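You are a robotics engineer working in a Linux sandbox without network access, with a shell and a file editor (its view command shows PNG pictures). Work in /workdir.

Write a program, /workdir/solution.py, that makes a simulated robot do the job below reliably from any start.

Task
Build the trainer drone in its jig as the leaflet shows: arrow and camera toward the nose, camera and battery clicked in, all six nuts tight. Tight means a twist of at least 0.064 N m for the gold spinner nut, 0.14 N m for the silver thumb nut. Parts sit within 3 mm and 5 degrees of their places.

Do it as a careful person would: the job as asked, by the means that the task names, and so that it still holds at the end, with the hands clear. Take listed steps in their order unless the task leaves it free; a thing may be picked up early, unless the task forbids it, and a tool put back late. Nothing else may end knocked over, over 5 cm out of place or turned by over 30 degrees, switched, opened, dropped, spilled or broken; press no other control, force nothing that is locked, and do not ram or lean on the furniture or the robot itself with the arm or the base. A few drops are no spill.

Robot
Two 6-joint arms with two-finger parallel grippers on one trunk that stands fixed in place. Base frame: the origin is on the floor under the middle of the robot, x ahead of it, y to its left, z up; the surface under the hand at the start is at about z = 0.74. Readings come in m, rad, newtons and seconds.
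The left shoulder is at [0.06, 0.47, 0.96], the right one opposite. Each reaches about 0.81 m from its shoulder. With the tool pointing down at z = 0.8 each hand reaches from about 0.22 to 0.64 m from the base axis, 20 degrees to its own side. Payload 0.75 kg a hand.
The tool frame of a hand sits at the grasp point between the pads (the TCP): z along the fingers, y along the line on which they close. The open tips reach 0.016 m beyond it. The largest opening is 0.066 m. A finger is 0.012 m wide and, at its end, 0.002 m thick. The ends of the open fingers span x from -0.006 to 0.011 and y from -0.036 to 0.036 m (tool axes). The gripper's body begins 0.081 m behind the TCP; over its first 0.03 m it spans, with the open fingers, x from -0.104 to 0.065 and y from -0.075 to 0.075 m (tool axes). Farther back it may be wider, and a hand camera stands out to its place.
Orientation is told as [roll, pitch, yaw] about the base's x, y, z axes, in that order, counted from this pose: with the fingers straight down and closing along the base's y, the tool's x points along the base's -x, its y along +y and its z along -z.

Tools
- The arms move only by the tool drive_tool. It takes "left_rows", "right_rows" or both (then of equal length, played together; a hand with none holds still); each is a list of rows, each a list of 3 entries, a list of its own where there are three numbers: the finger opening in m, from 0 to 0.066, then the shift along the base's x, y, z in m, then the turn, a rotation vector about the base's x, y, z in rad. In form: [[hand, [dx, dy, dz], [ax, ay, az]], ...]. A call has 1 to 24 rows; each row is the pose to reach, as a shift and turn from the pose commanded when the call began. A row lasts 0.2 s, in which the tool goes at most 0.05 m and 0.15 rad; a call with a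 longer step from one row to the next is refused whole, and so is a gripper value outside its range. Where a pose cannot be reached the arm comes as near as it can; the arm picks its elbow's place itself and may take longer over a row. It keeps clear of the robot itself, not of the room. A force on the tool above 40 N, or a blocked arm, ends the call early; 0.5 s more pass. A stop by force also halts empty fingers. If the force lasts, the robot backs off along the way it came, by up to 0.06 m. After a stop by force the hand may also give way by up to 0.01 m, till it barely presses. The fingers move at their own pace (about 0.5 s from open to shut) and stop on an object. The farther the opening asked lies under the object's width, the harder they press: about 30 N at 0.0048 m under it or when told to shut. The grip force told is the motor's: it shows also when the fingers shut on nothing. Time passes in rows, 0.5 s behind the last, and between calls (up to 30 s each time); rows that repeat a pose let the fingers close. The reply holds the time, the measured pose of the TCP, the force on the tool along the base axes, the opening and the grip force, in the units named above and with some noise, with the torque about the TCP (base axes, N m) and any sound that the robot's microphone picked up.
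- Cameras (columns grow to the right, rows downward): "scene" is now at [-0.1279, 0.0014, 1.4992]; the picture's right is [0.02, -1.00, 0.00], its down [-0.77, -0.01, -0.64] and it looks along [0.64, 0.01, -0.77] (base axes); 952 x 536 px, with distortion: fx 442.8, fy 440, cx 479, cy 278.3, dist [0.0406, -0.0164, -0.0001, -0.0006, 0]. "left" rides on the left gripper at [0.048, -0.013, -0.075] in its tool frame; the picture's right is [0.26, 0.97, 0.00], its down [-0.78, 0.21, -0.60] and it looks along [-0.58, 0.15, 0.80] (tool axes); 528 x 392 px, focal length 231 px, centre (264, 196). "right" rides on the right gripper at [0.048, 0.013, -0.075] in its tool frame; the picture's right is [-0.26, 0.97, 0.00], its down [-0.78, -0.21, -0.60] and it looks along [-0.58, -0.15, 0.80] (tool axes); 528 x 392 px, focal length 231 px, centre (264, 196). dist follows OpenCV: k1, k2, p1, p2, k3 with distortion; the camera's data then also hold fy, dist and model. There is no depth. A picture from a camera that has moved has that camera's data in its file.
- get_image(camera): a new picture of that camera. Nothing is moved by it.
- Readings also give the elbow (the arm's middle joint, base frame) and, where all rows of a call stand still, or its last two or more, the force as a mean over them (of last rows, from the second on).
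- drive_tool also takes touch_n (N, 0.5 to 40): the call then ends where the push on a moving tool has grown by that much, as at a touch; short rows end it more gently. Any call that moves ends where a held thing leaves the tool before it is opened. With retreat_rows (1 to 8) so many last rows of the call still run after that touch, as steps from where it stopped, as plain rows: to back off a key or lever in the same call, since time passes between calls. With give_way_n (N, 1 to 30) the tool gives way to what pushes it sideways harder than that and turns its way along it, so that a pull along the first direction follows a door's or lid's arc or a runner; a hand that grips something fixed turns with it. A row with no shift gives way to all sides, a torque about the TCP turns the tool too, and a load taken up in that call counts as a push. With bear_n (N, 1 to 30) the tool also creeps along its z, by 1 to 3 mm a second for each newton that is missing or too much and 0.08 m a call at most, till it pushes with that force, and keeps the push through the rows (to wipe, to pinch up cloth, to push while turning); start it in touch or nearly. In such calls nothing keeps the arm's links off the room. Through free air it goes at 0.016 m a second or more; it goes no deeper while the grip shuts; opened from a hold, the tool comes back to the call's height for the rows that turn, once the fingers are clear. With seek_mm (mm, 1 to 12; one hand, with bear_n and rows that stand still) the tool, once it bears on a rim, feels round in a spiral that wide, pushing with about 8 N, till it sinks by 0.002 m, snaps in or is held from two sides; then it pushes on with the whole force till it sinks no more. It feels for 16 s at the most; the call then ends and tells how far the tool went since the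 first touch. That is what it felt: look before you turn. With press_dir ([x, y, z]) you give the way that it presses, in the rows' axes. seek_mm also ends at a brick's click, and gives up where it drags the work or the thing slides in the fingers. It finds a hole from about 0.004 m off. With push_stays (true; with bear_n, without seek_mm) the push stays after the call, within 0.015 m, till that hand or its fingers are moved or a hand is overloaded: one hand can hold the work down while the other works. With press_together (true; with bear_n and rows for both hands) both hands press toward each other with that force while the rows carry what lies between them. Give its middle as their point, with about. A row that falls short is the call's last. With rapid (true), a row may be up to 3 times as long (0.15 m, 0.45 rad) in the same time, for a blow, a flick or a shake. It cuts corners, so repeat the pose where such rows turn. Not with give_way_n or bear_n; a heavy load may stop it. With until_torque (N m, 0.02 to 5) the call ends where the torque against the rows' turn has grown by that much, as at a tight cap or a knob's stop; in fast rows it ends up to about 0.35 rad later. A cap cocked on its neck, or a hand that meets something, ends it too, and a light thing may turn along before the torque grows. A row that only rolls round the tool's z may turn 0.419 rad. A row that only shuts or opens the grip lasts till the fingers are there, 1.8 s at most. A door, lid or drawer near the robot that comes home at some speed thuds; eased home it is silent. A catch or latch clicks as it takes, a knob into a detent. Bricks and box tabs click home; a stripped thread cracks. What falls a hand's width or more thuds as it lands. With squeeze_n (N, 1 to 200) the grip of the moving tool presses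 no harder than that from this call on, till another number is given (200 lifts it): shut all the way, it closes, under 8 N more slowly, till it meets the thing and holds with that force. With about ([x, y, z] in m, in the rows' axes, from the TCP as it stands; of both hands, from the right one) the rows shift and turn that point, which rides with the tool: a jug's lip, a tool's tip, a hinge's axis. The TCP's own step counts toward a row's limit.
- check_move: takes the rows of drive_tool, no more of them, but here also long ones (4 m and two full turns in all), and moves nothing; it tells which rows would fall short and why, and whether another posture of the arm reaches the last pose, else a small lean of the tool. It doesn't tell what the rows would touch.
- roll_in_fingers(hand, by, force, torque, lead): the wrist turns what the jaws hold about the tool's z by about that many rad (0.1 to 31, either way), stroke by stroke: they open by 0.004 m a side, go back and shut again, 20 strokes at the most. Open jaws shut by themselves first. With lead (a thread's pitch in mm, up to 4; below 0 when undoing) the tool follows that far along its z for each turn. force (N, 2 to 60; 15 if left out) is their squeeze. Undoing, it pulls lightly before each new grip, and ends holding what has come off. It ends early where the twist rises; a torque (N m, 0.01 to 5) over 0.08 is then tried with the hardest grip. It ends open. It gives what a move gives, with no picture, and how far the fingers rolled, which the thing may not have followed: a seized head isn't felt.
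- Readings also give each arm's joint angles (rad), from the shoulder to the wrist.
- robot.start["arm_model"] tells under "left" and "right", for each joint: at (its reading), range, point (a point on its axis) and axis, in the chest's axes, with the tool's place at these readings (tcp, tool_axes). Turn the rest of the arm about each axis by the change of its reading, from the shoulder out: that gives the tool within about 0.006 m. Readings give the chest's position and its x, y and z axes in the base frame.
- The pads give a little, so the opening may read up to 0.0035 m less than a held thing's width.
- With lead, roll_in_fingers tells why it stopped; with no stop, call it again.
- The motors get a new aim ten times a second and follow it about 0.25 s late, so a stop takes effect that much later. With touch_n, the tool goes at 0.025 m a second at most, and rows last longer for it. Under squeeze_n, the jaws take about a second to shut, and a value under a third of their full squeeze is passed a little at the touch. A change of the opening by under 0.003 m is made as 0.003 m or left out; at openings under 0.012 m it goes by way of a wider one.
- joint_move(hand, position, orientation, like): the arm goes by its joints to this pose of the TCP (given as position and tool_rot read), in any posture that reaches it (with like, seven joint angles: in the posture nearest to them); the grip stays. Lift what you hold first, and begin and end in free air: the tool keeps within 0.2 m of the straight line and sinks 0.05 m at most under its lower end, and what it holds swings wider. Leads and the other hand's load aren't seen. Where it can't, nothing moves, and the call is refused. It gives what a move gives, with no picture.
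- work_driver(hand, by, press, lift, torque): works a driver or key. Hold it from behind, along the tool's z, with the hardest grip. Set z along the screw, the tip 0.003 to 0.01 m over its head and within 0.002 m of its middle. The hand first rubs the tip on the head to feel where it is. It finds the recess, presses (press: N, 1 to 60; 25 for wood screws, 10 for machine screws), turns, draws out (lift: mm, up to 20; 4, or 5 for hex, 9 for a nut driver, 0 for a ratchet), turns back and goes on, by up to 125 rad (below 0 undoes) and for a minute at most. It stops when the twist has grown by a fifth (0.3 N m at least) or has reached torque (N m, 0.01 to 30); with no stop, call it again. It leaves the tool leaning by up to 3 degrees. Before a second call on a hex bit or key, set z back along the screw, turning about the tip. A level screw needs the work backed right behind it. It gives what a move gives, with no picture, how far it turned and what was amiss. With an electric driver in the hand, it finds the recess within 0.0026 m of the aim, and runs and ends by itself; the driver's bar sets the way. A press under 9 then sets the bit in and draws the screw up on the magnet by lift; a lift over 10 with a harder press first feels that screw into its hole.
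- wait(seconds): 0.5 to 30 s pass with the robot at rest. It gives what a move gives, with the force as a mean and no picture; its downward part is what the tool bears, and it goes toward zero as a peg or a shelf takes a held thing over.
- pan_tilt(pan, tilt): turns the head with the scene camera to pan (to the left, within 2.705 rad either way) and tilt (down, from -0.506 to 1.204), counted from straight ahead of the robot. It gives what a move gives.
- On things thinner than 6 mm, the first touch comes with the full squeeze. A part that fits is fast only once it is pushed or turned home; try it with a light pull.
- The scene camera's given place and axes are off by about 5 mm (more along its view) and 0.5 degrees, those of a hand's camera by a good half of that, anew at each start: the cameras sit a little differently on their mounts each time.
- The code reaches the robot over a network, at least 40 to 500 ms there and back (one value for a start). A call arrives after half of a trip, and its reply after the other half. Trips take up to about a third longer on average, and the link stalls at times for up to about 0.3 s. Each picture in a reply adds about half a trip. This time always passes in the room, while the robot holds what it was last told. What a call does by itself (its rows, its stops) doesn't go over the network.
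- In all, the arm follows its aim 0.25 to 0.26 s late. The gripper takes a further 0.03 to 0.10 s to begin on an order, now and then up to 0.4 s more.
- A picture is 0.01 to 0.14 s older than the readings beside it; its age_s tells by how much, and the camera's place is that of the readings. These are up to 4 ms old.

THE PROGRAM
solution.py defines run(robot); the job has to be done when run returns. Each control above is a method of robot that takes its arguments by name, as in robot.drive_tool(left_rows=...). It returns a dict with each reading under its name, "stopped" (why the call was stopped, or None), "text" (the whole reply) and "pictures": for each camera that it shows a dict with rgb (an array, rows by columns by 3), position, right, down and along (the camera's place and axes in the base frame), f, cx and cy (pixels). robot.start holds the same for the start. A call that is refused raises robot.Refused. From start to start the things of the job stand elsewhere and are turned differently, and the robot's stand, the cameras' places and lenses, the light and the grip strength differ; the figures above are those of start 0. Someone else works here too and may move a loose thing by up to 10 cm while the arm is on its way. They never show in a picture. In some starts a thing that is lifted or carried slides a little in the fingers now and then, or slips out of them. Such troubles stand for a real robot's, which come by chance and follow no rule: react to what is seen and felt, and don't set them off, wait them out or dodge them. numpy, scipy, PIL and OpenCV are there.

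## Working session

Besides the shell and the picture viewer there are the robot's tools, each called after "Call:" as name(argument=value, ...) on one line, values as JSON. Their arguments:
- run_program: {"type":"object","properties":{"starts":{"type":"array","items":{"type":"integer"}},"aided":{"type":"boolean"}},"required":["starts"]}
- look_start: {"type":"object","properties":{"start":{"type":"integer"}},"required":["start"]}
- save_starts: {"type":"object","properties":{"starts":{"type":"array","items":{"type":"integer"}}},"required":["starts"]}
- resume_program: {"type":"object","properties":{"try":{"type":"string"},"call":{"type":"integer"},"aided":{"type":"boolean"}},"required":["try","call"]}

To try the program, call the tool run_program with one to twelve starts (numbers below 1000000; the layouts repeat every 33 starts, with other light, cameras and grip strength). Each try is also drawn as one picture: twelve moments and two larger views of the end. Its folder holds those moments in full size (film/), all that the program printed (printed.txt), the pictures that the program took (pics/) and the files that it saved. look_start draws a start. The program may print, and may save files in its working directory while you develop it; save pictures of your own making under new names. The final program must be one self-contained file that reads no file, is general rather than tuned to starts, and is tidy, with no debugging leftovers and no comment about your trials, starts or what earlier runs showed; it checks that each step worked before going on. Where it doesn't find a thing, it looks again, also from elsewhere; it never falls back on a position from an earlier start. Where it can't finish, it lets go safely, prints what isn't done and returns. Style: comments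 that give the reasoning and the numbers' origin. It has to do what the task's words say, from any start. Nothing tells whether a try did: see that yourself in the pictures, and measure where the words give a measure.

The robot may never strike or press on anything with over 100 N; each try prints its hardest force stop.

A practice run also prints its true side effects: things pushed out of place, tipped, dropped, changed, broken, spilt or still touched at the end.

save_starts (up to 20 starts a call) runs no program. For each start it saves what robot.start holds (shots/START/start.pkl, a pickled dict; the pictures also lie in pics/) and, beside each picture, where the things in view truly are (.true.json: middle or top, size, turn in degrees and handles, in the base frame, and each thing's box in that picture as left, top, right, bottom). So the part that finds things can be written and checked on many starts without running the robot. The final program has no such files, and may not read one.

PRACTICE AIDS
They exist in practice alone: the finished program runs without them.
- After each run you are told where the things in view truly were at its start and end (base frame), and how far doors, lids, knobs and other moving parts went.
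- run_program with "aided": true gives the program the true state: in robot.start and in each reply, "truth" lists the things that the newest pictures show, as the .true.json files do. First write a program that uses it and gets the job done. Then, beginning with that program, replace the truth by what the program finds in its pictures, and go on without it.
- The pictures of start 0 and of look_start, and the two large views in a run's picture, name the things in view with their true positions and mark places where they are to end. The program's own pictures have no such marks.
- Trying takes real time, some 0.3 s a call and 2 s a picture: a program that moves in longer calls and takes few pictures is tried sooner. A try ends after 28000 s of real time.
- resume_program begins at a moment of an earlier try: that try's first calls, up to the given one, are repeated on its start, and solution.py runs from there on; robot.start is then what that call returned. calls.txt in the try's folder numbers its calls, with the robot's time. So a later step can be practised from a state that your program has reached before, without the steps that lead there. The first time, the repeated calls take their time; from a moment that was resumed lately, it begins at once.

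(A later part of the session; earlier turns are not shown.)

```bash
cd /workdir/dev; cat plan.py
```

```text
from bench import *
#--
HOVER = 0.05
# The jig is screwed to the bench this far behind its front edge. Before that edge stands the robot's own deck.
BENCH_FRONT = 0.243
OWN_DECK = Shape([box(0, 195, -800, 800, 700, 840, BLACK)]), np.eye(4)


def skin(low, high, spacing):
    """Points all over the sides and the first end of a four-sided loft."""
    low, high = np.array(low, float), np.array(high, float)
    u, v, w = (np.linspace(0, 1, int(length / spacing) + 2) for length in (
        norm(high[1] - high[0]), norm(high[3] - high[0]), norm(high[0] - low[0])))
    u, v, w = (x.reshape(-1, 1) for x in np.meshgrid(u, v, w))
    c = low[:, None] * (1 - w) + high[:, None] * w
    points = (c[0] * (1 - u) + c[1] * u) * (1 - v) + (c[3] * (1 - u) + c[2] * u) * v
    return points[((u % 1 == 0) | (v % 1 == 0) | (w == 0)).ravel()] * MM


def hand_points():
    """Points on the hand in the tool's frame, and with which finger each moves (1, -1, or 0 for none).

    The blocks are the rail, the unused camera, the wrist and the hand's camera, each grown by 3 mm.
    """
    rings = [[(x0, y0, z), (x1, y0, z), (x1, y1, z), (x0, y1, z)] for z, x0, x1, y0, y1 in FINGER_SECTIONS]
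    finger = np.vstack([skin(a, b, spacing) for a, b, spacing in zip(rings, rings[1:], (4.5, 7, 9, 10))])
    blocks = np.vstack([skin(*([(x0, -y, z), (x1, -y, z), (x1, y, z), (x0, y, z)] for z in (z0, z1)), spacing)
                        for x0, x1, y, z0, z1, spacing in ((-40, 28, 78, -72, -108, 9), (-107, -52, 24, -78, -133, 9),
                                                           (-38, 38, 33, -108, -200, 20), (34, 62, 26, -61, -89, 9))])
    sides = np.r_[np.ones(len(finger)), -np.ones(len(finger)), np.zeros(len(blocks))]
    return np.vstack([finger, finger * (1, -1, 1), blocks]).astype(np.float32), sides.astype(np.float32)


HAND, FINGER_SIDE = hand_points()
CORNERS = np.unique((HAND @ np.array([(x, y, z) for x in (-2, -1, -0.3, 0.3, 1, 2) for y in (-0.3, 0.3) for z in (1,)]).T).argmax(0))


def hand_at(tools, openings, some=slice(None)):
    """The hand's points for a stack of tool poses."""
    tools = np.asarray(tools, np.float32)
    spread = np.multiply.outer(np.broadcast_to(openings, len(tools)) / 2, FINGER_SIDE[some]).astype(np.float32)
    return HAND[some] @ tools[:, :3, :3].transpose(0, 2, 1) + tools[:, None, :3, 3] + spread[..., None] * tools[:, None, :3, 1]


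class Room:
    """A map of how high things stand on the bench, in cells of 1 mm. Hands come and go from above."""

    CORNER, CELLS = np.array([0.1, -0.8]), np.array([950, 1600])

    def __init__(self, bodies):
        self.maps = {0: np.full(self.CELLS, TABLE, np.float32)}
        for shape, T in bodies + [OWN_DECK]:
            for (low, high, _, _), normals, offsets in zip(shape.solids, shape.normals, shape.offsets):
                corners = apply(T, np.vstack([low, high]))
                cells = np.rint((corners[:, :2] - self.CORNER) / MM).astype(np.int32)
                (i0, j0), (i1, j1) = np.clip([cells.min(0), cells.max(0) + 1], 0, self.CELLS)
                if i0 == i1 or j0 == j1:
                    continue
                inside = np.zeros((i1 - i0, j1 - j0), np.uint8)
                cv2.fillConvexPoly(inside, cv2.convexHull((cells - (i0, j0))[:, ::-1].astype(np.int32)), 1)
                x, y = np.ogrid[i0:i1, j0:j1]
                x, y, top = x * MM + self.CORNER[0] - T[0, 3], y * MM + self.CORNER[1] - T[1, 3], corners[:, 2].max()
                for n, offset in zip(normals @ T[:3, :3].T, offsets):
                    if n[2] > 0.2:
                        top = np.minimum(top, T[2, 3] + (offset - n[0] * x - n[1] * y) / n[2])
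                patch = self.maps[0][i0:i1, j0:j1]
                np.maximum(patch, top * inside, out=patch)

    def headroom(self, points, margin):
        """The least height of each set of points above all that lies within margin (mm) of them."""
        if margin not in self.maps:
            self.maps[margin] = cv2.dilate(self.maps[0], cv2.getStructuringElement(cv2.MORPH_ELLIPSE, (2 * margin + 1,) * 2))
        i, j = (np.clip((points[..., k] - np.float32(self.CORNER[k] - MM / 2)) * np.float32(1 / MM), 0, self.CELLS[k] - 1)
                .astype(np.int32) for k in (0, 1))
        return (points[..., 2] - self.maps[margin][i, j]).min(-1)


def square_grips(kind):
    """The tool's poses in a part's frame, turned round each hold's closing axis as far as the part leaves room."""
    rows = []
    for centre, axis, width, cost in kind.holds:
        ahead = -UP if abs(axis[2]) < 0.5 else np.array([1.0, 0, 0])
        for angle in np.radians(np.arange(-180, 180, 6)):
            z = rot(axis * angle) @ ahead
            R = np.column_stack([np.cross(axis, z), axis, z])
            if any((lie @ z)[2] < -0.45 for lie in kind.rests + kind.falls if abs(lie[2] @ axis) < 0.5) or z[2] < -0.45:
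                rows.append((pose(R, centre - R @ PAD), centre, width, cost))
    T, _, width, _ = (np.array(column) for column in zip(*rows))
    free = np.ones(len(T), bool)
    for first in range(0, len(T), 100):
        points = hand_at(T[first:first + 100], width[first:first + 100] + 6 * MM)
        for ball, normals, offsets in zip(kind.shape.balls, kind.shape.normals, kind.shape.offsets):
            grip, point = np.nonzero(((points - ball[:3].astype(np.float32)) ** 2).sum(-1) < (ball[3] + MM) ** 2)
            free[first + grip[(points[grip, point] @ normals.T - offsets).max(1) < 0.3 * MM]] = False
    return [row for row, ok in zip(rows, free) if ok]


def hub_grips(kind):
    """A propeller's blades leave no room for a fingertip's whole width, and a sloping blade twists out of a grip.

    So the tool leans, and the low corners of its tips pinch the hub: one on the low side of a blade's root, the
    other in the gap opposite. They stand 3.5 mm over the hub's foot, where the first lies on the blade.
    """
    s, rows = 1 if kind is BLUE_PROP else -1, []
    for blade in (0, 120, 240):
        for aside, cost in ((6, 0.2), (13, 0.0), (22, 0.2)):
            toward = s * rot_z(math.radians(blade - s * aside))[:, 1]
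            for lean in np.radians(np.arange(12, 47, 4)):
                z, edge = -toward * math.sin(lean) - UP * math.cos(lean), toward * math.cos(lean) - UP * math.sin(lean)
                for x in (edge, -edge):
                    R = np.column_stack([x, np.cross(z, x), z])
                    pad = (3.5 * UP - 5.3 * edge - 3 * z) * MM
                    rows.append((pose(R, pad - R @ PAD), 5 * MM * UP, 12.6 * MM, cost + 3 * max(0, 0.35 - lean)))
    return rows


class Grips:
    """All ways to hold a kind: the tool's pose in the part's frame, the point between the pads, the width, a cost."""

    def __init__(self, kind):
        rows = hub_grips(kind) if kind in PROPS else square_grips(kind)
        self.T, self.centre, self.width, self.cost = (np.array(column) for column in zip(*rows))

    def like(self, grip):
        """Which grips are much the same as one of them."""
        return (norm(self.centre - self.centre[grip]) < 5 * MM) & (norm(self.T[:, :3, 1:3] - self.T[grip, :3, 1:3]).max(1) < 0.25)


GRIPS = {}


def grips_of(kind):
    if kind not in GRIPS:
        GRIPS[kind] = Grips(kind)
    return GRIPS[kind]


def strain(hand, tools):
    """A cost for how near each pose takes the arm to its limits; infinite beyond them."""
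    q = hand.joints_for(tools)
    slack = np.minimum(q - LOWEST, HIGHEST - q) / (0.2, 0.08, 0.35, 0.3, 0.3, 0.15)
    return np.where(reachable(q), (np.maximum(0, 1 - slack) ** 2).sum(-1), np.inf)


def ease(hand, kind, T, exact=False):
    """The cost of each grip on a part at pose T, the things round it aside.

    Where the place has to be exact, it also counts how flat the camera looks at it, and whether the camera shows
    the points that have to fit.
    """
    grips = grips_of(kind)
    tools = T @ grips.T
    cost = np.full(len(tools), np.inf)
    k = np.flatnonzero((tools[:, 2, 2] < -0.5) & (abs(tools[:, 2, 1]) < 0.6) & ((grips.cost < ROUGH) | (not exact)))
    k = k[hand_at(tools[k], grips.width[k], CORNERS)[..., 2].min(1, initial=9) > TABLE - 0.5 * MM]
    tools = tools[k]
    above = tools + np.outer(np.r_[UP, 0], [0, 0, 0, max(HOVER, exact * (kind.entry + 0.015))])
    flat = 1 - unit(tools[:, :3, :3] @ (hand.mount[:3, 3] - PAD))[:, 2]
    cost[k] = (grips.cost[k] / 2 + np.maximum(strain(hand, tools), strain(hand, above))
               + 1.5 * (1 + tools[:, 2, 2]) + (1.5 if exact else 0.5) * flat)
    if exact:
        seen = ((kind.marks - grips.T[k, None, :3, 3]) @ grips.T[k, :3, :3] - hand.mount[:3, 3]) @ hand.mount[:3, :3]
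        u, v = (seen[..., axis] / np.maximum(seen[..., 2], MM) * 231 for axis in (0, 1))
        # The shut fingers fill the picture from 35 px above its middle down, but for the gap between them.
        hidden = (abs(u) > 250) | (v < -185) | ((v > -35 + 0.3 * abs(u)) & (abs(u) > 20))
        cost[k] += 1.2 * hidden.mean(1)
    return cost


def crowding(room, tools, width):
    """A cost for how near the hand, its fingers open by 4 mm a side or shut, comes to things; infinite if it touches."""
    cost = np.zeros(len(tools))
    for first in range(0, len(tools), 100):
        k = slice(first, first + 100)
        points = np.hstack([hand_at(tools[k], width[k] + 8 * MM), hand_at(tools[k], width[k], slice(0, 2 * (FINGER_SIDE > 0).sum(), 2))])
        cost[k] = sum(price * (room.headroom(points, margin) < -0.5 * MM) for margin, price in ((3, 1.0), (6, 0.4), (10, 0.15)))
        cost[k][room.headroom(points, 1) < -0.5 * MM] = np.inf
    return cost


def cheapest(kind, cost, places, batch=60, most=900):
    """The grip that costs least once the crowding at some places, each a room and the part's pose in it, is added."""
    grips, best, pick = grips_of(kind), np.inf, None
    order = np.argsort(cost)[:most]
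    order = order[np.isfinite(cost[order])]
    for first in range(0, len(order), batch):
        k = order[first:first + batch]
        total = cost[k]
        for room, T in places:
            k, total = k[total < best], total[total < best]
            total = total + crowding(room, T @ grips.T[k], grips.width[k])
        if len(k) and total.min() < best:
            best, pick = total.min(), k[total.argmin()]
    return best, pick


class Move:
    """One carry: a hand takes a part with a grip and sets it down at a pose."""

    def __init__(self, cost, hand, grip, goal, final):
        self.cost, self.hand, self.grip, self.goal, self.final = cost, hand, grip, goal, final


def direct(hands, part, seats, room, penalty):
    """The best way to take a part straight to one of its seats."""
    moves = []
    for hand in hands:
        take = ease(hand, part.kind, part.T) + penalty
        for seat in seats:
            cost, grip = cheapest(part.kind, take + ease(hand, part.kind, seat, True), [(room, part.T), (room, seat)])
            moves.append(Move(cost, hand, grip, seat, True))
    return min(moves, key=lambda move: move.cost)


def resting_places(kind, room, jig, turns, count=10):
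    """Free spots of the bench, spread out and as near as may be to where both hands reach, each with a cost."""
    spots = np.stack(np.meshgrid(np.arange(0.26, 0.62, 0.01), np.arange(-0.45, 0.451, 0.01)), -1).reshape(-1, 2)
    far = np.max([norm(spots - shoulder[:2]) for shoulder in SHOULDER.values()], 0)
    outline = np.vstack([kind.shape.a[::len(kind.shape.a) // 40 + 1], kind.shape.core])
    places = []
    for R in turns:
        lying = np.array([kind.resting(rot_z(yaw) @ R) for yaw in np.radians(np.arange(0, 360, 30 if kind.fold < 2 else 15))])
        free, roomy = np.zeros((2, len(spots), len(lying)), bool)
        for k, T in enumerate(lying):
            points = (apply(T, outline) * (1, 1, 0) + np.pad(spots, ((0, 0), (0, 1)), constant_values=TABLE)[:, None])
            feet = apply(T, kind.shape.a)
            front = spots[:, 0] + feet[feet[:, 2] < TABLE + 0.5 * MM, 0].min()
            free[:, k] = (room.headroom(points, 6) > -0.5 * MM) & (front > jig[0, 3] - BENCH_FRONT + 0.025)
            roomy[:, k] = room.headroom(points, 20) > -0.5 * MM
        worth = np.where(free.any(1), 0.3 * free.mean(1) + 0.2 * (free & roomy).mean(1) - 3 * far, -np.inf)
        for _ in range(count):
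            i = worth.argmax()
            places += [(shifted(T, (*spots[i], 0)), 0.3 * ~ok) for T, ok in zip(lying[free[i]], roomy[i][free[i]])]
            worth[norm(spots - spots[i]) < 0.055] = -np.inf
    return places


# A stop on the way costs time and adds a chance of dropping the part.
STOP = 1.5


def by_relay(hands, part, seats, room, later, jig, penalty):
    """The best first carry of a way that sets the part down, where the later room is free, and takes it up anew."""
    kind, grips = part.kind, grips_of(part.kind)

    def costs(hand, T, exact):
        cost = ease(hand, kind, T, exact)
        k = np.flatnonzero(np.isfinite(cost))
        cost[k] += crowding(room, T @ grips.T[k], grips.width[k])
        return cost

    # Tables of costs by place, hand and grip.
    take = np.array([costs(hand, part.T, False) + penalty for hand in hands])
    give = np.array([np.min([costs(hand, seat, True) for seat in seats], 0) for hand in hands])
    fallen = all((part.T[2, :3] * R[2]).sum() < 0.7 for R in kind.rests) and kind.fold
    places = resting_places(kind, later, jig, kind.rests + kind.falls * bool(fallen))
    best = Move(np.inf, None, None, None, False)
    if not places:
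        return best
    here = np.array([[ease(hand, kind, T) for hand in hands] for T, _ in places], np.float32)
    tight, finish = np.array([cost for _, cost in places]), give
    # What it costs to finish from each grip, with up to two more stops: to turn a part over, or to change hands.
    for _ in range(2):
        onward = (here + finish).min((1, 2)) + tight + STOP
        finish = np.minimum(give, (here + onward[:, None, None]).min(0))
    bounds = (here + take).min((1, 2)) + (here + finish).min((1, 2)) + tight
    for k in np.argsort(bounds):
        if bounds[k] >= best.cost - 0.1:
            break
        T = places[k][0]
        onward = min(cheapest(kind, cost, [(later, T)], most=120)[0] for cost in here[k] + finish) + tight[k]
        for hand, cost in zip(hands, here[k] + take):
            cost, grip = cheapest(kind, cost, [(later, T)], most=120)
            if cost + onward < best.cost:
                best = Move(cost + onward, hand, grip, T, False)
    return best


def next_move(hands, part, seats, room, jig, penalty):
    straight = direct(hands, part, seats, room, penalty)
    if straight.cost < 3.0:
        return straight
    stop = by_relay(hands, part, seats, room, room, jig, penalty)
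    return straight if straight.cost < stop.cost + STOP else stop


def seats_in(jig):
    """The leaflet's steps in their order, each a kind and where it goes. The jig's x runs to the tail."""
    def at(x, y, z, degrees=0):
        return jig @ pose(rot_z(math.radians(degrees)), np.array([x, y, z]) * MM)

    arms, clamp = DECK + PLATE, DECK + PLATE + BAR
    tray, prop = clamp + TUBE, arms + MOTOR
    motors = {d: MOTOR_X * rot_z(math.radians(d))[:2, 0] for d in (45, -45, 135, -135)}
    return ([(BOTTOM, at(0, 0, DECK))]
            + [(GREY_ARM if abs(d) < 90 else RED_ARM, at(0, 0, arms, d)) for d in motors]
            + [(CLAMP_PLATE, at(0, 0, clamp)), (CAMERA, at(SOCKET_X, 0, arms)), (BOARD, at(0, 0, clamp + 2)), (TRAY, at(0, 0, tray))]
            + [(THUMB_NUT, at(x, 0, tray + PLATE)) for x in (STUD_X, -STUD_X)] + [(BATTERY, at(0, 0, tray + PLATE))]
            + [(BLUE_PROP if d in (45, -135) else WHITE_PROP, at(*xy, prop)) for d, xy in motors.items()]
            + [(SPINNER, at(*xy, prop + HUB)) for xy in motors.values()])


def alike(kind, seat):
    """All poses in which a part does as well as in a seat. A propeller or a nut may be turned anyhow."""
    count = kind.fold if kind.fold in (1, 2) else 24
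    return [seat @ pose(rot_z(2 * math.pi * k / count)) for k in range(count)]
```

```bash
cd /workdir/dev; cat work.py fitter.py
```

```text
from plan import *
#--


def raised(hand, T, level):
    """The joints with the tool lifted to a level, and drawn in as far as the reach demands."""
    inward = unit((SHOULDER[hand.side] - T[:3, 3]) * (1, 1, 0))
    for pull in np.arange(0, 0.15, 0.01) if level > T[2, 3] else ():
        q = hand.joints_for(shifted(T, UP * (level - T[2, 3]) + pull * inward))
        if reachable(q):
            return q
    return hand.joints_for(T)


def clearance(hand, room, path):
    """How high the hand and its load pass over things along a path of joint angles."""
    tools = np.array([hand.tool_at(q) for q in path])
    points = hand_at(tools, max(hand.width, hand.opening))
    if hand.load:
        shape = hand.load.kind.shape
        load = apply(hand.load.T, np.vstack([shape.a, (shape.a + shape.b) / 2, shape.core]))
        points = np.hstack([points, load @ tools[:, :3, :3].transpose(0, 2, 1) + tools[:, None, :3, 3]])
    return room.headroom(points, 10).min()


def route(hand, room, goal):
    """A way to a pose: straight up, across at the lowest level that clears all by 25 mm, and straight down."""
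    start, best, path = hand.T, -np.inf, None
    for level in TABLE + np.arange(0.05, 0.34, 0.02):
        up, over = raised(hand, start, level), raised(hand, goal, level)
        across = hand.swing(over, up)
        free = clearance(hand, room, np.vstack([up, across]))
        if free > best:
            best, path = free, [hand.line(hand.tool_at(up), 0.15), across, hand.line(goal, 0.15, hand.tool_at(over))]
        if free > 0.025:
            break
    return np.vstack(path)


def arrow_way(board, shots):
    """The board's pose, turned so that its white arrow and sockets lie where the pictures show them."""
    ways = [Part(BOARD, board.T @ pose(rot_z(k * math.pi / 2))) for k in range(4)]
    log('   arrow', np.array([way.painted(shots) for way in ways]))  #D
    return max(ways, key=lambda way: way.painted(shots)).T


class Worker(Bench):
    """Carries parts about the bench."""

    def bodies(self, *but):
        return [(DISC, part.T) if part.kind in PROPS and part in self.built else part.body for part in self.things if part not in but]

    def room(self, *but):
        return Room(self.bodies(*but))

    def around(self, part):
        return nearby([other for other in self.things if other is not part], part.middle, 0.08)

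    def nearest(self, point):
        return min(self.hands, key=lambda hand: norm(point - SHOULDER[hand.side]))

    def lift(self, hand):
        """Goes straight up. In free air the hand also learns anew which pose it was last told."""
        hand.go(hand.tool_at(raised(hand, hand.T, hand.T[2, 3] + HOVER)), 0.06)

    def rest(self, hands):
        for hand in hands:
            if np.abs(hand.q - park(hand)).max() > 0.1:
                hand.follow(route(hand, self.room(), hand.tool_at(park(hand))))

    def travel(self, hand, goal):
        self.rest(other for other in self.hands if other is not hand)
        if hand.doubt > 3:
            self.lift(hand)
        hand.follow(route(hand, self.room(), goal))

    def overlook(self, hand, point, distance, headings=(0.5, -0.5)):
        """Pictures of a point from above, from its two sides."""
        room, shots, hand.opening = self.room(), [], WIDEST
        for heading in headings:
            for d in distance + np.arange(0, 0.16, 0.02):
                q = outlook(hand, point, d, tool_turn(bearing(hand, point) + heading, 0), (264 + 150 * heading, 80), TABLE)
                if q is not None and clearance(hand, room, [q]) > 0.025:
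                    self.travel(hand, hand.tool_at(q))
                    shots.append(hand.look())
                    break
        return shots

    def inspect(self, hand, part):
        """Measures a loose part closely."""
        kind, others = part.kind, self.around(part)
        shots = self.overlook(hand, part.middle, max(0.15, 2.5 * kind.shape.radius))
        seen = look_for(kind, shots, [part.T[:3, :3]] + kind.rests * (len(kind.rests) > 1), part.T, 0.01, others, (0, 0.004))
        level, tilt = kind.levelled(seen.T)
        log('inspect', kind.name, show(inv(part.T) @ seen.T), seen.match, 'foot', seen.foot * 1e3, 'tilt', math.degrees(tilt), 'at', seen.middle)  #D
        if tilt < 0.2 and shots:
            level = fit(shots, kind.shape, level, others, [0.003] * 3 + [0.002, 0.002, 0.05], (4, 3, 2))[0]
            flat = Part(kind, level, agreement(shots, kind, level, others))
            log('   flat', flat.match, 'foot', flat.foot * 1e3)  #D
            seen = flat if flat.match > seen.match - 0.03 else seen
        for shot in shots: note('inspect ' + kind.name, shot, [seen.body], others)  #D
        if seen.match < kind.sure - 0.1 or any(seen.clashes(other) for other in self.built):
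            self.lose(part)
        part.T, part.match, part.inspected = arrow_way(seen, shots) if kind is BOARD else seen.T, seen.match, True

    def lose(self, part):
        for parts in (self.loose, self.built):
            if part in parts:
                parts.remove(part)
        self.last_seen[part.kind] = part.middle
        raise Trouble(f'the {part.kind.name} is not where it should be')

    def search(self, kind):
        """Looks for a missing part round where it was last seen, and then all over the bench."""
        wanted = self.missing(kind)
        if kind in self.last_seen:
            point = self.last_seen.pop(kind) * (1, 1, 0) + TABLE * UP
            shots = self.overlook(self.nearest(point), point, 0.28, (0.6, 0, -0.6))
            for shot in shots: note('search ' + kind.name, shot, [], [])  #D
            for aloft in (False, True):
                if self.missing(kind) == wanted:
                    self.take_stock([kind], shots, shots, point[:2], 0.17, aloft)
        for stagger in (0.03, -0.03):
            if self.missing(kind) == wanted:
                self.rest(self.hands)
                self.survey(stagger)
        log('search', kind.name, wanted, '->', self.missing(kind), [(p.middle.round(3), round(p.match, 2)) for p in self.loose if p.kind is kind])  #D
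        if self.missing(kind) == wanted:
            raise Trouble(f'the {kind.name} is nowhere to be seen')

    def take(self, hand, part, grip):
        """Picks a part up, looking at it twice more on the way down."""
        kind, grips, others = part.kind, grips_of(part.kind), self.around(part)
        hold, width, first, shots = grips.T[grip], grips.width[grip], part.T, []

        def look():
            shots.append(hand.look())
            part.T, match, length = fit(shots, kind.shape, part.T, others, [1.5 * MM, 1.5 * MM, MM, 0.003, 0.003, 0.02], (4, 3, 2), prior=first)
            log('refit', show(inv(first) @ part.T), match, length, agreement(shots[-1:], kind, part.T, others), part.match)  #D
            note('refit ' + kind.name, shots[-1], [part.body], others)  #D
            if agreement(shots[-1:], kind, part.T, others) < 0.45 * part.match:
                raise Trouble(f'the {kind.name} has moved')

        # Should this try fail, the next one is to prefer another grip.
        self.penalty[kind] = self.penalty.get(kind, 0.0) + 0.4 * grips.like(grip)
        hand.opening = min(WIDEST, width + 0.03)
        self.travel(hand, shifted(part.T @ hold, HOVER * UP))
        look()
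        room = self.room(part)
        # A finger on a propeller has to come down near the hub, where the blade is low, and is aimed before it touches.
        spares, above = ((0.006,), 4 * MM * UP) if kind in PROPS else ((0.018, 0.013, 0.008), 0)
        hand.opening = min(WIDEST, width + next((spare for spare in spares if room.headroom(
            hand_at([part.T @ hold], width + spare), 3)[0] > -0.5 * MM), spares[-1]))
        hand.go(shifted(part.T @ hold, above), 0.06, free=kind in PROPS)
        look()
        if hand.settle(shifted(part.T @ hold, above)) > 5 * MM:
            raise Trouble(f'the fingers do not get round the {kind.name}')
        if kind in PROPS:
            hand.go(shifted(part.T @ hold, -2.5 * MM * UP), 0.03, free=False)
        log('grasp miss', show(inv(part.T @ hold) @ hand.T))  #D
        hand.send([0.0] * 4, squeeze_n=200)
        log('closed', hand.width * 1e3, 'of', width * 1e3, show(inv(part.T @ hold) @ hand.T))  #D
        if not hand.grips(width):
            raise Trouble(f'the fingers missed the {kind.name}')
        # The fingers draw the part to the middle between them.
        held = inv(hand.T) @ part.T
        held[1, 3] -= apply(held, grips.centre[grip])[1]
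        self.loose.remove(part)
        hand.load, hand.expected, hand.held_width = Part(kind, held), held, hand.width
        hand.go(shifted(hand.T, HOVER * UP), 0.06, free=False)
        self.weigh_up(hand, hand.look())

    def weigh_up(self, hand, shot):
        """Measures how the load lies in the fingers. It turns most easily about the line on which they close."""
        load, view, fingers = hand.load, shot.bare(hand.mount), [(shot.fingers, np.eye(4))]
        if not hand.grips(hand.held_width):
            raise Trouble(f'the {load.kind.name} has slipped out')
        tight = np.array([0.7 * MM, 0.3 * MM, 0.7 * MM, 0.005, 0.008, 0.015])
        loose = np.array([2 * MM, 0.5 * MM, 2 * MM, 0.06, 0.08, 0.08])

        def best(starts, sd, reaches):
            return max((fit([view], load.kind.shape, T, fingers, sd, reaches, 200, pivot=apply(inv(T), PAD))[:2] for T in starts),
                       key=lambda found: found[1])

        def slid(angles, shifts=((0, 0, 0),)):
            return [shifted(turned(hand.expected, rot_y(angle), PAD), np.array(shift) * MM) for angle in angles for shift in shifts]

        T, match = best([hand.expected], tight, (4, 3, 2))
        d = lambda T: show(pose(T[:3, :3] @ hand.expected[:3, :3].T, apply(T @ inv(hand.expected), PAD) - PAD))  #D
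        log('in hand', d(T), match, hand.width * 1e3)  #D
        # Wider searches, each made only if the match has fallen far enough, and believed only if it gains enough.
        if load.kind in PROPS:
            searches = [(0.02, 0.0, [hand.expected @ pose(rot_z(yaw)) for yaw in np.arange(-0.4, 0.41, 0.1)], loose, (8, 5, 3, 2))]
        else:
            searches = [(0.02, 0.02, slid((-0.14, -0.08, -0.04, 0.04, 0.08, 0.14)), tight * (1, 1, 1, 2, 3, 2), (6, 3, 2))]
        searches.append((0.12, 0.07, slid(np.arange(-0.6, 0.61, 0.15), [(0, 0, 0), (0, 0, 5), (4, 0, 0), (-4, 0, 0)]), loose, (9, 5, 3, 2)))
        for fall, gain, starts, sd, reaches in searches:
            if match < load.match - fall:
                found, better = best(starts, sd, reaches)
                log('   slid', d(found), better)  #D
                if better > match + gain:
                    T, match, hand.expected = found, better, found
        note('held ' + load.kind.name, view, [(load.kind.shape, T)], fingers)  #D
        load.T, load.match = T, match

    def easiest(self, hand, places):
        """Of some places for the load, each a pose and a cost, the one that suits the way in which it is held."""
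        tools = np.array([T for T, _ in places]) @ inv(hand.load.T)
        above = tools + np.outer(np.r_[UP, 0], [0, 0, 0, 0.03])
        cost = np.maximum(strain(hand, tools), strain(hand, above)) + [cost for _, cost in places]
        k = np.argsort(cost)[:100]
        cost[k] += np.minimum(5, crowding(self.room(), tools[k], np.full(len(k), hand.width)))
        k = k[cost[k].argmin()]
        if not np.isfinite(cost[k]):
            raise Trouble(f'the {hand.load.kind.name} cannot be brought there as it is held')
        return places[k][0]

    def let_go(self, hand):
        hand.send([hand.width + 0.012] * 3)
        hand.load = None

    def set_down(self, hand, goal):
        """Lowers the load until the bench bears it, 3 mm past where it should touch."""
        load = hand.load
        self.travel(hand, shifted(goal, 0.025 * UP) @ inv(load.T))
        self.weigh_up(hand, hand.look())
        goal = self.easiest(hand, [(goal, 0)])
        hand.go(shifted(goal, -0.003 * UP) @ inv(load.T), 0.04, free=False)
        log('set down', show(inv(goal) @ hand.T @ load.T))  #D
        self.let_go(hand)
        self.loose.append(Part(load.kind, goal))
        self.lift(hand)

    def put_aside(self, hand):
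        """Sets the load down on a free spot: as it usually lies if the grip allows that, or else as it is held."""
        load, room = hand.load, self.room()
        places = resting_places(load.kind, room, self.jig, load.kind.rests)
        held = (hand.T @ load.T)[:3, :3]
        self.set_down(hand, self.easiest(hand, places + [
            (load.kind.resting(rot_z(yaw_of(T)) @ held, apply(T, load.kind.shape.middle)[:2]), 3 + cost) for T, cost in places]))

    def recover(self):
        """After a mishap: lifts the hands clear, sets down what they still hold, and notes where the rest was lost."""
        for hand in self.hands:
            if hand.load and not hand.grips(hand.held_width):
                self.last_seen[hand.load.kind], hand.load = apply(hand.T, PAD), None
            if not hand.load and hand.opening < hand.width + 0.004:
                self.let_go(hand)
            if clearance(hand, self.room(), [hand.q]) < 0.03 or hand.doubt > 3:
                self.lift(hand)
            if hand.load:
                self.put_aside(hand)
from work import *
#--


class Search:
    """Where a hole may yet be, given that the pictures place it to a millimetre and that it was not under past tries."""

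    def __init__(self):
        steps = np.arange(-16, 17) * 0.25 * MM
        self.places = np.stack(np.meshgrid(steps, steps), -1)
        self.odds = (1 + (norm(self.places) / (1.5 * MM)) ** 2) ** -2.5

    def aim(self):
        # The hand lands within about 0.7 mm of its aim.
        return np.r_[self.places.reshape(-1, 2)[cv2.GaussianBlur(self.odds, (0, 0), 3).argmax()], 0]

    def rule_out(self, aim, end):
        """A blocked tip slides from about its aim to where it ends, and the hole was not on that way."""
        for place, share in ((aim, 0.55), ((aim + end) / 2, 0.45), (end, 0.55)):
            self.odds = self.odds * (1 - share * np.exp(-(norm(self.places - place[:2]) / MM) ** 4))


class Fitter(Worker):
    """Fits a part that is in the hand into the drone."""

    def host(self, kind, seat):
        if kind.host:
            return next(part for part in self.things if part.kind is kind.host)
        return min((part for part in self.built if part.kind in ARMS), key=lambda part: norm(part.middle - seat[:3, 3]))

    def seat_on_host(self, kind, seat):
        """A seat of the leaflet, moved along with the part that locates it."""
        host = self.host(kind, seat)
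        drawn = [T for other, place in seats_in(self.jig) if other is host.kind for T in alike(other, place)] or [self.jig]
        return host.T @ inv(min(drawn, key=lambda T: abs(T - host.T).sum())) @ seat

    def drone(self, but=None):
        return Shape([solid for part in self.fixtures[:1] + self.built if part is not but
                      for solid in moved(part.kind.shape.solids, inv(self.jig) @ part.T)])

    def locate(self, shot, host, site, error):
        """How the drone, and above all one part of it, appears shifted round a site from the hand's present posture."""
        T, match, length = fit([shot], self.drone(), error @ self.jig, [], [1.5 * MM, 1.5 * MM, MM] + [0.003] * 3, (5, 3, 2), 400,
                               prior=self.jig, pivot=apply(inv(self.jig), site))
        error = T @ inv(self.jig)
        others = [(part.kind.shape, error @ part.T) for part in self.fixtures[:1] + self.built if part is not host]
        H, match2, length2 = fit([shot], host.kind.shape, error @ host.T, others, [0.4 * MM] * 2 + [0.1 * MM, 0.001, 0.001, 0.004], (2, 2))
        log('sight', show(pose(error[:3, :3], apply(error, site) - site)), match, length, 'host', show(inv(error @ host.T) @ H), match2, length2)  #D
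        load = shot.hand.load  #D
        note('sight', shot, ([(load.kind.shape, shot.tool @ load.T)] if load else []) + [(host.kind.shape, H)], others + [(shot.fingers, shot.tool)])  #D
        return H @ inv(host.T)

    def sight(self, hand, host, error):
        """Looks at the load and at the part that takes it."""
        shot, load = hand.look(), hand.load
        self.weigh_up(hand, shot)
        if load.match < 0.3:
            raise Trouble(f'the {load.kind.name} has turned in the fingers')
        shot.covered = shot.covered | cv2.dilate(shot.mask([(load.kind.shape, shot.tool @ load.T)]), np.ones((5, 5), np.uint8))
        return self.locate(shot, host, apply(shot.tool @ load.T, load.kind.marks.mean(0)), error)

    def engage(self, hand, seat):
        """Pecks with the load until it goes onto its pins or between its walls. Returns the seat as the hand sees it.

        Each peck is aimed some 9 mm past the first touch, so that the soft arm presses with a few newtons if blocked.
        """
        load, search, error = hand.load, Search(), np.eye(4)
        kind, host = load.kind, self.host(load.kind, seat)

        def tool(height, aside=0):
            return shifted(error @ seat, height * UP + aside) @ inv(load.T)

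        def offset():
            return apply(hand.T @ load.T, kind.mates) - apply(error @ seat, kind.mates)

        self.travel(hand, tool(kind.entry + 0.015))
        error = self.sight(hand, host, error)
        self.easiest(hand, [(seat, 0)])
        hand.go(tool(kind.entry + 0.004), 0.05)
        error = self.sight(hand, host, error)
        for attempt in range(24):
            aside = search.aim()
            above, below = tool(kind.entry + 0.004, aside), tool(max(kind.entry - 0.009, -0.003), aside)
            hand.follow(np.vstack([hand.line(above, 0.04), hand.line(below, 0.03, above)]), free=False)
            log('peck', attempt, aside[:2] * 1e3, offset().ravel().round(4) * 1e3)  #D
            if offset()[:, 2].max() < kind.inside or attempt % 4 == 3:
                error = self.sight(hand, host, error)
                log('seen', offset().ravel().round(4) * 1e3)  #D
                if offset()[:, 2].max() < kind.inside:
                    return error @ seat
            search.rule_out(aside, offset().mean(0))
        raise Trouble(f'the {kind.name} does not go in')

    def insert(self, hand, seat):
        """Takes the load home and lets it go. The camera and the battery are pressed ever harder until they click."""
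        load = hand.load
        kind = load.kind
        seat = self.easiest(hand, [(T, gap(T, seat)[1]) for T in alike(kind, seat)])
        seen = self.engage(hand, seat)
        mark(self, 'engaged')  #D
        if kind in (CAMERA, BATTERY):
            if not any(hand.press(newtons) for newtons in (8, 14, 18, 22, 26)):
                raise Trouble(f'the {kind.name} does not click in')
        elif kind.entry > 0.006:
            hand.go(shifted(seen, -0.003 * UP) @ inv(load.T), 0.04, free=False)
            log('down', show(inv(seen) @ hand.T @ load.T))  #D
        self.let_go(hand)
        self.built.append(Part(kind, seat))
        self.lift(hand)

    def measure(self, hand, part):
        """Looks at a built part from two sides. Returns its best fit in its seat, its best fit at all, and the pictures."""
        kind, seat, drone = part.kind, part.T, self.drone(part)
        shots, others = self.overlook(hand, part.middle, max(0.15, 2.2 * kind.shape.radius)), [(drone, self.jig)]
        for shot in shots:
            T = fit([shot], drone, self.jig, [part.body], [2 * MM] * 3 + [0.005] * 3, (5, 3, 2), 400, pivot=apply(inv(self.jig), part.middle))[0]
            shot.T = self.jig @ inv(T) @ shot.T
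        if kind in PROPS:
            spun = (fit(shots, kind.shape, seat @ pose(rot_z(yaw)), others, [MM] * 3 + [0.01, 0.01, 0.2], (8, 4), 100)
                    for yaw in np.radians(np.arange(0, 120, 8)))
            seat = pose(rot_z(yaw_of(max(spun, key=lambda found: found[1])[0])), seat[:3, 3])
        seated = fit(shots, kind.shape, seat, others, [0.7 * MM, 0.7 * MM, 0.1 * MM, 0.001, 0.001, 0.03], (4, 3, 2), pivot=kind.mates.mean(0))
        free = max((fit(shots, kind.shape, shifted(seat, lift * UP), others, [3 * MM] * 3 + [0.06] * 3, (8, 5, 3, 2))
                    for lift in np.linspace(0, kind.entry, 3)), key=lambda found: found[1])
        log('PLACED', kind.name, show(inv(seat) @ seated[0]), seated[1], 'free', show(inv(seat) @ free[0]), free[1])  #D
        for shot in shots: note('check ' + kind.name, shot, [(kind.shape, seated[0]), (kind.shape, free[0])], others)  #D
        return Part(kind, *seated[:2]), Part(kind, *free[:2]), shots

    def check(self, hand, part):
        """Makes sure that a part sits in its place; if not, it counts as loose again."""
        kind = part.kind
        seated, free, shots = self.measure(hand, part)
        if max(seated.match, free.match) < 0.3:
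            self.lose(part)
        off = norm(apply(free.T, kind.mates) - apply(seated.T, kind.mates)).max()
        askew = free.match > seated.match + 0.03 and off > 2.5 * MM
        if askew or kind is BOARD and gap(arrow_way(seated, shots), seated.T)[1] > 1:
            self.built.remove(part)
            self.loose.append(free)
            raise Trouble(f'the {kind.name} does not sit right')
        part.T = seated.T
```

```bash
cd /workdir/dev; cat screw.py build.py x3.py dlog.py; cat ../tmp/t32.py
```

```text
from fitter import *
#--
PITCH = 0.8 * MM
# For each kind of nut: how high above its seat the fingertips stay (mm), its width, the twist that counts as tight,
# and the squeeze for tightening. The pads slip at about half the squeeze times the width, which is then 1.5 times
# that twist, so they cannot strip the thread.
NUTS = {THUMB_NUT: (7.0, 19.6 * MM, 0.14, 22), SPINNER: (3.0, 13.8 * MM, 0.064, 14)}
# Headings are tried in steps of 4 degrees. A stroke of 32 such steps just fits in one call.
HEADING_STEP, LONGEST = math.radians(4), 32


def best_stroke(hands, room, kind, seat):
    """The hand, its first pose and the angle for a long clockwise sweep round a nut, at one lean and with ease."""
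    low, width = NUTS[kind][:2]
    best = -np.inf, None, None, 0
    for hand in hands:
        headings = bearing(hand, seat[:3, 3]) - HEADING_STEP * np.arange(-67, 68)
        turns = np.array([pose(rot_z(heading), seat[:3, 3]) for heading in headings])
        for lean in np.radians(np.arange(-44, 61, 4)):
            R, drop = tool_turn(0, lean), 3 * math.cos(lean) + 5 * abs(math.sin(lean))
            tools = turns @ pose(R, (low + drop) * MM * UP - R @ PAD)
            q, cost = hand.joints_for(tools), strain(hand, tools)
            ok = cost < 0.8
            for opening in (width, width + 7 * MM):
                ok[ok] = room.headroom(hand_at(tools[ok], opening), 1) > -MM
            steps, run = abs(np.diff(q, axis=0)), 0
            for i in range(1, len(tools)):
                run = min(run + 1, LONGEST) if ok[i] and ok[i - 1] and steps[i - 1].max() < 0.25 else 0
                # The less the shoulder has to move, the truer the stroke.
                worth = math.log(run) - 0.3 * cost[i - run:i + 1].max() - 15 * steps[i - run:i, 1].mean() if run else -np.inf
                if worth > best[0]:
                    best = worth, hand, tools[i - run], run * HEADING_STEP
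    return best[1:]


class Runner:
    """Turns a nut clockwise, stroke by stroke. The tool cannot stand upright so far out, so it sweeps round a cone."""

    def __init__(self, fitter, nut, seat):
        self.fitter, self.nut, self.seat, self.error = fitter, nut, seat, np.eye(4)
        self.hand, first, self.sweep = best_stroke(fitter.hands, fitter.room(nut), nut.kind, seat)
        if self.hand is None:
            raise Trouble(f'no hand can turn the {nut.kind.name}')
        log('stroke', self.hand.side, math.degrees(self.sweep), 'lean', math.degrees(math.acos(-first[2, 2])))  #D
        _, self.width, self.tight, self.squeeze = NUTS[nut.kind]
        # Rows of 8 degrees, and three shorter ones at each end.
        count = np.arange(round(self.sweep / (2 * HEADING_STEP)) + 3)
        shares = np.cumsum(np.r_[0, np.minimum(4, 1 + np.minimum(count, count[::-1]))])
        self.shares = shares / shares[-1]
        self.tools = np.array([turned(first, rot_z(-self.sweep * share), seat[:3, 3]) for share in self.shares])

    @property
    def height(self):
        return self.nut.T[2, 3] - self.seat[2, 3]

    def miss(self, k):
        return apply(self.hand.T, PAD) - apply(self.error @ self.tools[k], PAD)

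    def approach(self):
        hand = self.hand
        hand.opening = self.width + 0.011
        self.fitter.travel(hand, shifted(self.tools[0], 0.025 * UP))
        self.look()
        hand.opening = self.width + 0.008
        hand.go(self.error @ self.tools[0], 0.04, free=False)
        self.look()

    def look(self):
        """Measures where the drone is for this hand, and how high the nut stands."""
        fitter, nut, shot = self.fitter, self.nut, self.hand.look()
        self.error = fitter.locate(shot, fitter.host(nut.kind, self.seat), nut.middle, self.error)
        others = [(part.kind.shape, self.error @ part.T) for part in fitter.fixtures[:1] + fitter.built if part is not nut]
        sd = [0.3 * MM, 0.3 * MM, 2 * MM, 0.003, 0.003, 0.001]
        T, match, _ = max((fit([shot], nut.kind.shape, shifted(self.error @ nut.T, lift * UP), others, sd, (5, 3, 2))
                           for lift in (0, 2 * MM, -2 * MM)), key=lambda found: found[1])
        note('nut', shot, [(nut.kind.shape, T)], others)  #D
        before = self.height  #D
        nut.T = shifted(self.seat, (inv(self.error @ self.seat) @ T)[2, 3] * UP)
        log('nut', before * 1e3, '->', self.height * 1e3, show(inv(self.error @ self.seat) @ T), match, truth('nut', self.seat))  #D
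        if match < 0.3:
            fitter.lose(nut)

    def stroke(self, squeeze, **options):
        hand, tools = self.hand, self.error @ self.tools
        if norm(self.miss(0)) > 2.5 * MM:
            log('  again', self.miss(0) * 1e3)  #D
            hand.go(shifted(tools[0], 0.008 * UP), 0.05)
            hand.go(tools[0], 0.04, free=False)
        if norm(self.miss(0)) > 4.5 * MM:
            raise Trouble('the fingers do not get round the nut')
        start = self.miss(0)  #D
        # The hand bears down a little while it grips, so as not to lift the drone, and comes back in an arch.
        ahead = hand.leads(hand.joints_for(pose(None, -1.5 * MM * UP) @ tools))
        hand.send([0.0, ahead[0], *ahead, ahead[-1]], squeeze_n=squeeze, **options)
        end, width, reply = self.miss(-1), hand.width, hand.reply  #D
        if abs(hand.width - self.width) > 3 * MM:
            raise Trouble('the fingers lost the nut')
        arch = np.array([shifted(T, 4 * MM * UP * math.sin(math.pi * share) ** 0.5) for T, share in zip(tools, self.shares)])
        path = hand.joints_for(arch[::-1])
        back = hand.leads(path)
        hand.send([back[0], self.width + 0.008, *back[1:], back[-1], back[-1]])
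        hand.learn_aim(path[-1])
        log('  stroke', squeeze, (start * 1e3).round(1), (end * 1e3).round(1), width * 1e3, reply[hand.side + '_grip_force'], 'tz', float(np.array(reply[hand.side + '_ft_torque']) @ tools[-1][:3, 2]))  #D

    def run_down(self, lowest):
        """Turns the nut down to a height or till it stalls, looking after every two turns at the most."""
        stalls = 0
        while self.height > lowest + 0.2 * MM:
            before = self.height
            strokes = math.ceil(np.clip((before - max(lowest, MM)) / PITCH, 0.3 if lowest > 0 else 1, 2) * 2 * math.pi / self.sweep)
            for _ in range(strokes):
                self.stroke(self.squeeze if lowest < 0 else 10)
            due = PITCH * strokes * self.sweep / (2 * math.pi)
            self.nut.T = shifted(self.nut.T, -min(due, max(before, 0)) * UP)
            self.look()
            if before - self.height < 0.4 * due:
                stalls += 1
                if self.height < 2 * MM:
                    return
                if stalls > 2:
                    raise Trouble(f'the {self.nut.kind.name} does not run down')

    def prove(self):
        """Turns on until the robot feels the twist that counts as tight."""
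        for k in range(6):
            try:
                self.stroke(self.squeeze + k, until_torque=self.tight)
            except Stopped:
                log('  proof', self.hand.reply['text'])  #D
                if 'torque' not in self.hand.reply['stopped']:
                    raise
                return self.fitter.let_go(self.hand)
        raise Trouble(f'the {self.nut.kind.name} does not get tight')
from screw import *
#--


class Builder(Fitter):
    """Goes through the leaflet's steps."""

    done, last_carried = 0, None

    def plan(self, part, seat):
        return next_move(self.hands, part, alike(part.kind, seat), self.room(part), self.jig, self.penalty.get(part.kind, 0.0))

    def finished(self):
        """The room that the steps to come will take up."""
        return [(DISC if kind in PROPS else kind.shape, seat) for kind, seat in seats_in(self.jig)[len(self.built):]]

    def plan_aside(self, part, keep_off=()):
        """The best carry of a part to a spot that stays free, and from where it can go on to its seat."""
        seat = next(seat for kind, seat in seats_in(self.jig)[len(self.built):] if kind is part.kind)
        later = Room(self.bodies(part) + self.finished() + list(keep_off))
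        return by_relay(self.hands, part, alike(part.kind, shifted(seat, THREAD.get(part.kind, 0) * UP)), self.room(part), later,
                        self.jig, self.penalty.get(part.kind, 0.0))

    def effort(self, part, room):
        """The cost of the best grip by which a part can be picked up at all."""
        return min(cheapest(part.kind, ease(hand, part.kind, part.T), [(room, part.T)])[0] for hand in self.hands)

    def shut_in_by(self, kind, seat):
        """A loose part that would be hard to pick up once a seat is filled, or that lies in the way of filling it."""
        body = (DISC if kind in PROPS else kind.shape), seat
        spare = [part for part in self.loose if part.kind is not kind and norm(part.middle - apply(seat, kind.shape.middle)) < 0.2]
        for part in spare:
            now, then = (self.effort(part, Room(self.bodies(part) + more)) for more in ([], [body]))
            if np.isfinite(now) and then > max(now + 0.8, 3.0):
                return part
        return None

    def in_way_of(self, part):
        """The loose part without which another could be picked up most easily."""
        near = [other for other in self.loose if other is not part and norm(other.middle - part.middle) < 0.1 + other.kind.shape.radius]
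        return min(near, key=lambda other: min(self.effort(part, self.room(part, other)), 50) + norm(other.middle - part.middle), default=None)

    def next_carry(self, kind, seat):
        """The part to be carried next for a step, and a function that plans that carry."""
        part = self.shut_in_by(kind, seat)
        if part:
            return part, lambda: self.plan_aside(part)
        parts = sorted((part for part in self.loose if part.kind is kind), key=lambda part: norm(part.middle - seat[:3, 3]))
        # A part that is on its way already, or that was put wrongly, is taken first.
        wanted = self.last_carried if self.last_carried in parts else parts[0]
        if not wanted.inspected or np.isfinite(self.effort(wanted, self.room(wanted))) or not self.in_way_of(wanted):
            return wanted, lambda: self.plan(wanted, seat)
        part = self.in_way_of(wanted)
        return part, lambda: self.plan_aside(part, [(DISC, pose(None, wanted.middle + 0.04 * UP))])

    def carry(self, kind, seat):
        """Makes one carry toward filling a seat."""
        if self.missing(kind) and (kind in self.last_seen or not any(part.kind is kind for part in self.loose)):
            self.search(kind)
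        part, plan = self.next_carry(kind, seat)
        hand = plan().hand or self.nearest(part.middle)
        self.inspect(hand, part)
        move = plan()
        if not np.isfinite(move.cost):
            raise Trouble(f'no hand gets at the {part.kind.name}')
        log('move', part.kind.name, move.hand.side, move.cost, move.final, show(move.goal), 'hold', grips_of(part.kind).centre[move.grip] * 1e3, 'lean', math.degrees(math.acos(-(part.T @ grips_of(part.kind).T[move.grip])[2, 2])))  #D
        if move.hand is not hand:
            self.inspect(move.hand, part)
        before = self.penalty.get(part.kind, 0.0)
        self.take(move.hand, part, move.grip)
        self.move = move  #D
        mark(self, 'held')  #D
        if move.final:
            self.insert(move.hand, move.goal)
            if kind not in NUTS:
                self.check(move.hand, self.built[-1])
        else:
            self.set_down(move.hand, move.goal)
            self.last_carried = self.loose[-1]
        self.penalty[part.kind] = 0.0 if move.final else before

    def screw(self, nut, seat, tighten):
        """Runs a nut down, either to just short of its seat or until it is tight."""
        runner = Runner(self, nut, seat)
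        runner.approach()
        runner.run_down(-1.0 if tighten else 1.3 * MM)
        if tighten:
            runner.prove()
        self.lift(runner.hand)

    def step(self, index):
        kind, seat = seats_in(self.jig)[index]
        seat = self.seat_on_host(kind, seat)
        for _ in range(8):
            if len(self.built) > index:
                break
            self.carry(kind, shifted(seat, THREAD.get(kind, 0) * UP))
        if len(self.built) <= index:
            raise Trouble(f'the {kind.name} does not get to its place')
        if kind is SPINNER:
            self.screw(self.built[index], seat, True)
        elif kind is THUMB_NUT and self.built[index - 1].kind is not THUMB_NUT:
            # One thumb nut alone would tip the plates like a see-saw, so the first waits just short of its seat.
            self.screw(self.built[index], seat, False)
        elif kind is THUMB_NUT:
            for k in (index, index - 1, index):
                self.screw(self.built[k], self.seat_on_host(*seats_in(self.jig)[k]), True)

    def persist(self, action, *arguments):
        """Tries something until it works, clearing up after each mishap."""
        for attempt in range(12):
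            try:
                self.recover()
                return action(*arguments)
            except Trouble as trouble:
                log('TROUBLE', trouble)  #D
                mark(self, 'trouble')  #D
                why = trouble
        raise Trouble(why)

    def build(self):
        while self.done < len(seats_in(self.jig)):
            mark(self, 'step')  #D
            self.persist(self.step, self.done)
            self.done += 1
        self.rest(self.hands)
from build import *
import dlog,traceback,contextlib,time,os
np.set_printoptions(precision=4,suppress=True,linewidth=200)
def run(robot,resume=None,stop=None,then=None):
    dlog.S.on=True;dlog.S.stop=stop;robot=dlog.Proxy(robot)
    with contextlib.redirect_stdout(open('out.txt','w')):
        try:
            if resume: b=dlog.restore('/workdir/runs/'+resume,robot);b.__dict__.setdefault('last_seen',{});[h.__dict__.setdefault('doubt',2.) for h in b.hands]
            else:
                b=Builder(robot);b.set_up();b.survey()
                log('missing',[k.name for k in KIT if b.missing(k)])
            (then or Builder.build)(b)
        except dlog.Done: pass
        except Exception: print(traceback.format_exc())
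"""development only: logging, overlay pictures, checkpoints"""
import numpy as np,pickle,sys,time,math
class S: calls=0;n=0;on=False;truth={};clock=0;pics=True;stop=None
def show(T):
    from geo import turn_of
    return '['+' '.join(f'{x*1e3:.1f}' for x in T[:3,3])+' | '+' '.join(f'{math.degrees(x):.1f}' for x in turn_of(T))+']'
def log(*a):
    if S.on: print(f'{S.calls:4d}',*[f'{x:.2f}' if isinstance(x,float) else np.round(x,3) if isinstance(x,np.ndarray) else x for x in a],flush=True)
def note(tag,view,bodies,others=[]):
    if not(S.on and S.pics): return
    S.n+=1;import copy
    v=dict(rgb=view.rgb,white=view.white,T=view.T,f=view.f,centre=view.centre,size=view.size)
    import os;os.makedirs('notes',exist_ok=True)
    from parts import KIT,JIG,RACK,PEG_BOARD,LEAFLET
    names={id(k.shape):k.name for k in list(KIT)+[JIG,RACK,PEG_BOARD,LEAFLET]}
    enc=lambda L:[(names.get(id(s)) or s.solids,T) for s,T in L]
    pickle.dump((v,enc(bodies),enc(others)),open(f'notes/{S.calls:04d}_{S.n:04d}_{tag.replace(" ","-")}.pkl','wb'))
class P(pickle.Pickler):
    def persistent_id(s,o):
        if type(o).__name__=='Kind': return ('kind',o.name)
        if type(o).__name__=='Proxy': return ('robot',0)
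class U(pickle.Unpickler):
    def persistent_load(s,p):
        from parts import KIT,JIG,RACK,PEG_BOARD,LEAFLET
        return s.robot if p[0]=='robot' else {k.name:k for k in list(KIT)+[JIG,RACK,PEG_BOARD,LEAFLET]}[p[1]]
class Done(BaseException): pass
def mark(b,tag):
    if not S.on: return
    import os;os.makedirs('marks',exist_ok=True)
    P(open(f'marks/{S.calls}.pkl','wb')).dump(b);log('MARK',tag,f'clock {S.clock:.0f} cpu {time.process_time():.0f}')
    if S.stop and S.stop(b,tag): raise Done
def restore(path,robot):
    u=U(open(path,'rb'));u.robot=robot;S.calls=int(path.split('/')[-1][:-4]);return u.load()
class Proxy:
    def __init__(s,r): s.r=r;s.start=r.start;s.Refused=r.Refused;s.f=open('replies.txt','w')
    def __getattr__(s,name):
        def call(**k):
            S.calls+=1
            try: o=getattr(s.r,name)(**k)
            except s.r.Refused as e: log('REFUSED',name,e);raise
            S.clock=o.get('clock',S.clock)
            if o.get('truth'): S.truth=o['truth']
            if name!='get_image': s.f.write(f'--- {S.calls} {name} { {a:b for a,b in k.items() if "rows" not in a} }\n{o["text"]}\n');s.f.flush()
            if o.get('stopped'): log('STOP',name,o['stopped'])
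            for l in o['text'].split('\n'):
                if 'heard' in l: log('SOUND',l)
            return o
        return call
def truth(name,seat,near=.06):
    t=sorted([t for t in S.truth if name in t['name']],key=lambda t:math.dist(t['centre'][:2],seat[:2,3]))
    return t and math.dist(t[0]['centre'][:2],seat[:2,3])<near and (t[0]['foot_top_z'],t[0]['yaw'],t[0]['tilt']) or ''
"""offline run of the step logic over surveyed worlds"""
import sys;sys.path.insert(0,'dev')
from build import *
import pickle,time
KINDS={k.name:k for k in list(KIT)+[JIG,RACK,PEG_BOARD,LEAFLET]}
class Rb: start=pickle.load(open('shots/0/start.pkl','rb'))
def desc(m,p):
    G=grips_of(p.kind);o=f'{m.hand.side[0]}{m.cost:.1f}('
    for T in(p.T,m.goal): R=(T@G.T[m.grip])[:3,:3];o+=f'{math.degrees(math.acos(-R[2,2]))*np.sign(-R[2,0]):.0f} '
    return o[:-1]+')'
def load(run):
    W=[Part(KINDS[n],T) for n,T in pickle.load(open(run+'/world.pkl','rb'))];b=Builder(Rb);b.jig=W[0].T;b.fixtures=[p for p in W if p.kind not in KIT];b.loose=[p for p in W if p.kind in KIT]
    for p in b.loose: p.T=shifted(p.T,UP*max(0,-p.foot));p.inspected=True
    return b
def sim(b,stop=None):
    out=[]
    for kind,seat in seats_in(b.jig)[len(b.built):]:
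        if kind is stop: break
        if not any(p.kind is kind for p in b.loose): out.append('MISSING');b.built.append(Part(kind,seat));continue
        o=kind.name[:5]+':';odd=False
        for k in range(6):
            p,plan=b.next_carry(kind,shifted(seat,UP*THREAD.get(kind,0)));m=plan()
            if p.kind is not kind: o+=f'[{p.kind.name[:5]}]';odd=True
            if not np.isfinite(m.cost): o+='FAIL';break
            o+=desc(m,p);p.T=m.goal;b.last_carried=p
            if m.final: break
        else: o+='LOOP'
        if p.kind is not kind: p=next(p for p in b.loose if p.kind is kind)
        p.T=seat;b.loose.remove(p);b.built.append(p);out.append(o if k>1 or odd or 'FAIL' in o or m.cost>3 else o[:2]+str(k))
    return out
if __name__=='__main__':
  for run in sys.argv[1:]:
    t=time.time();b=load(run);out=sim(b);print(run,b.jig[:2,3].round(2),round(time.time()-t),' '.join(out),flush=True)
```

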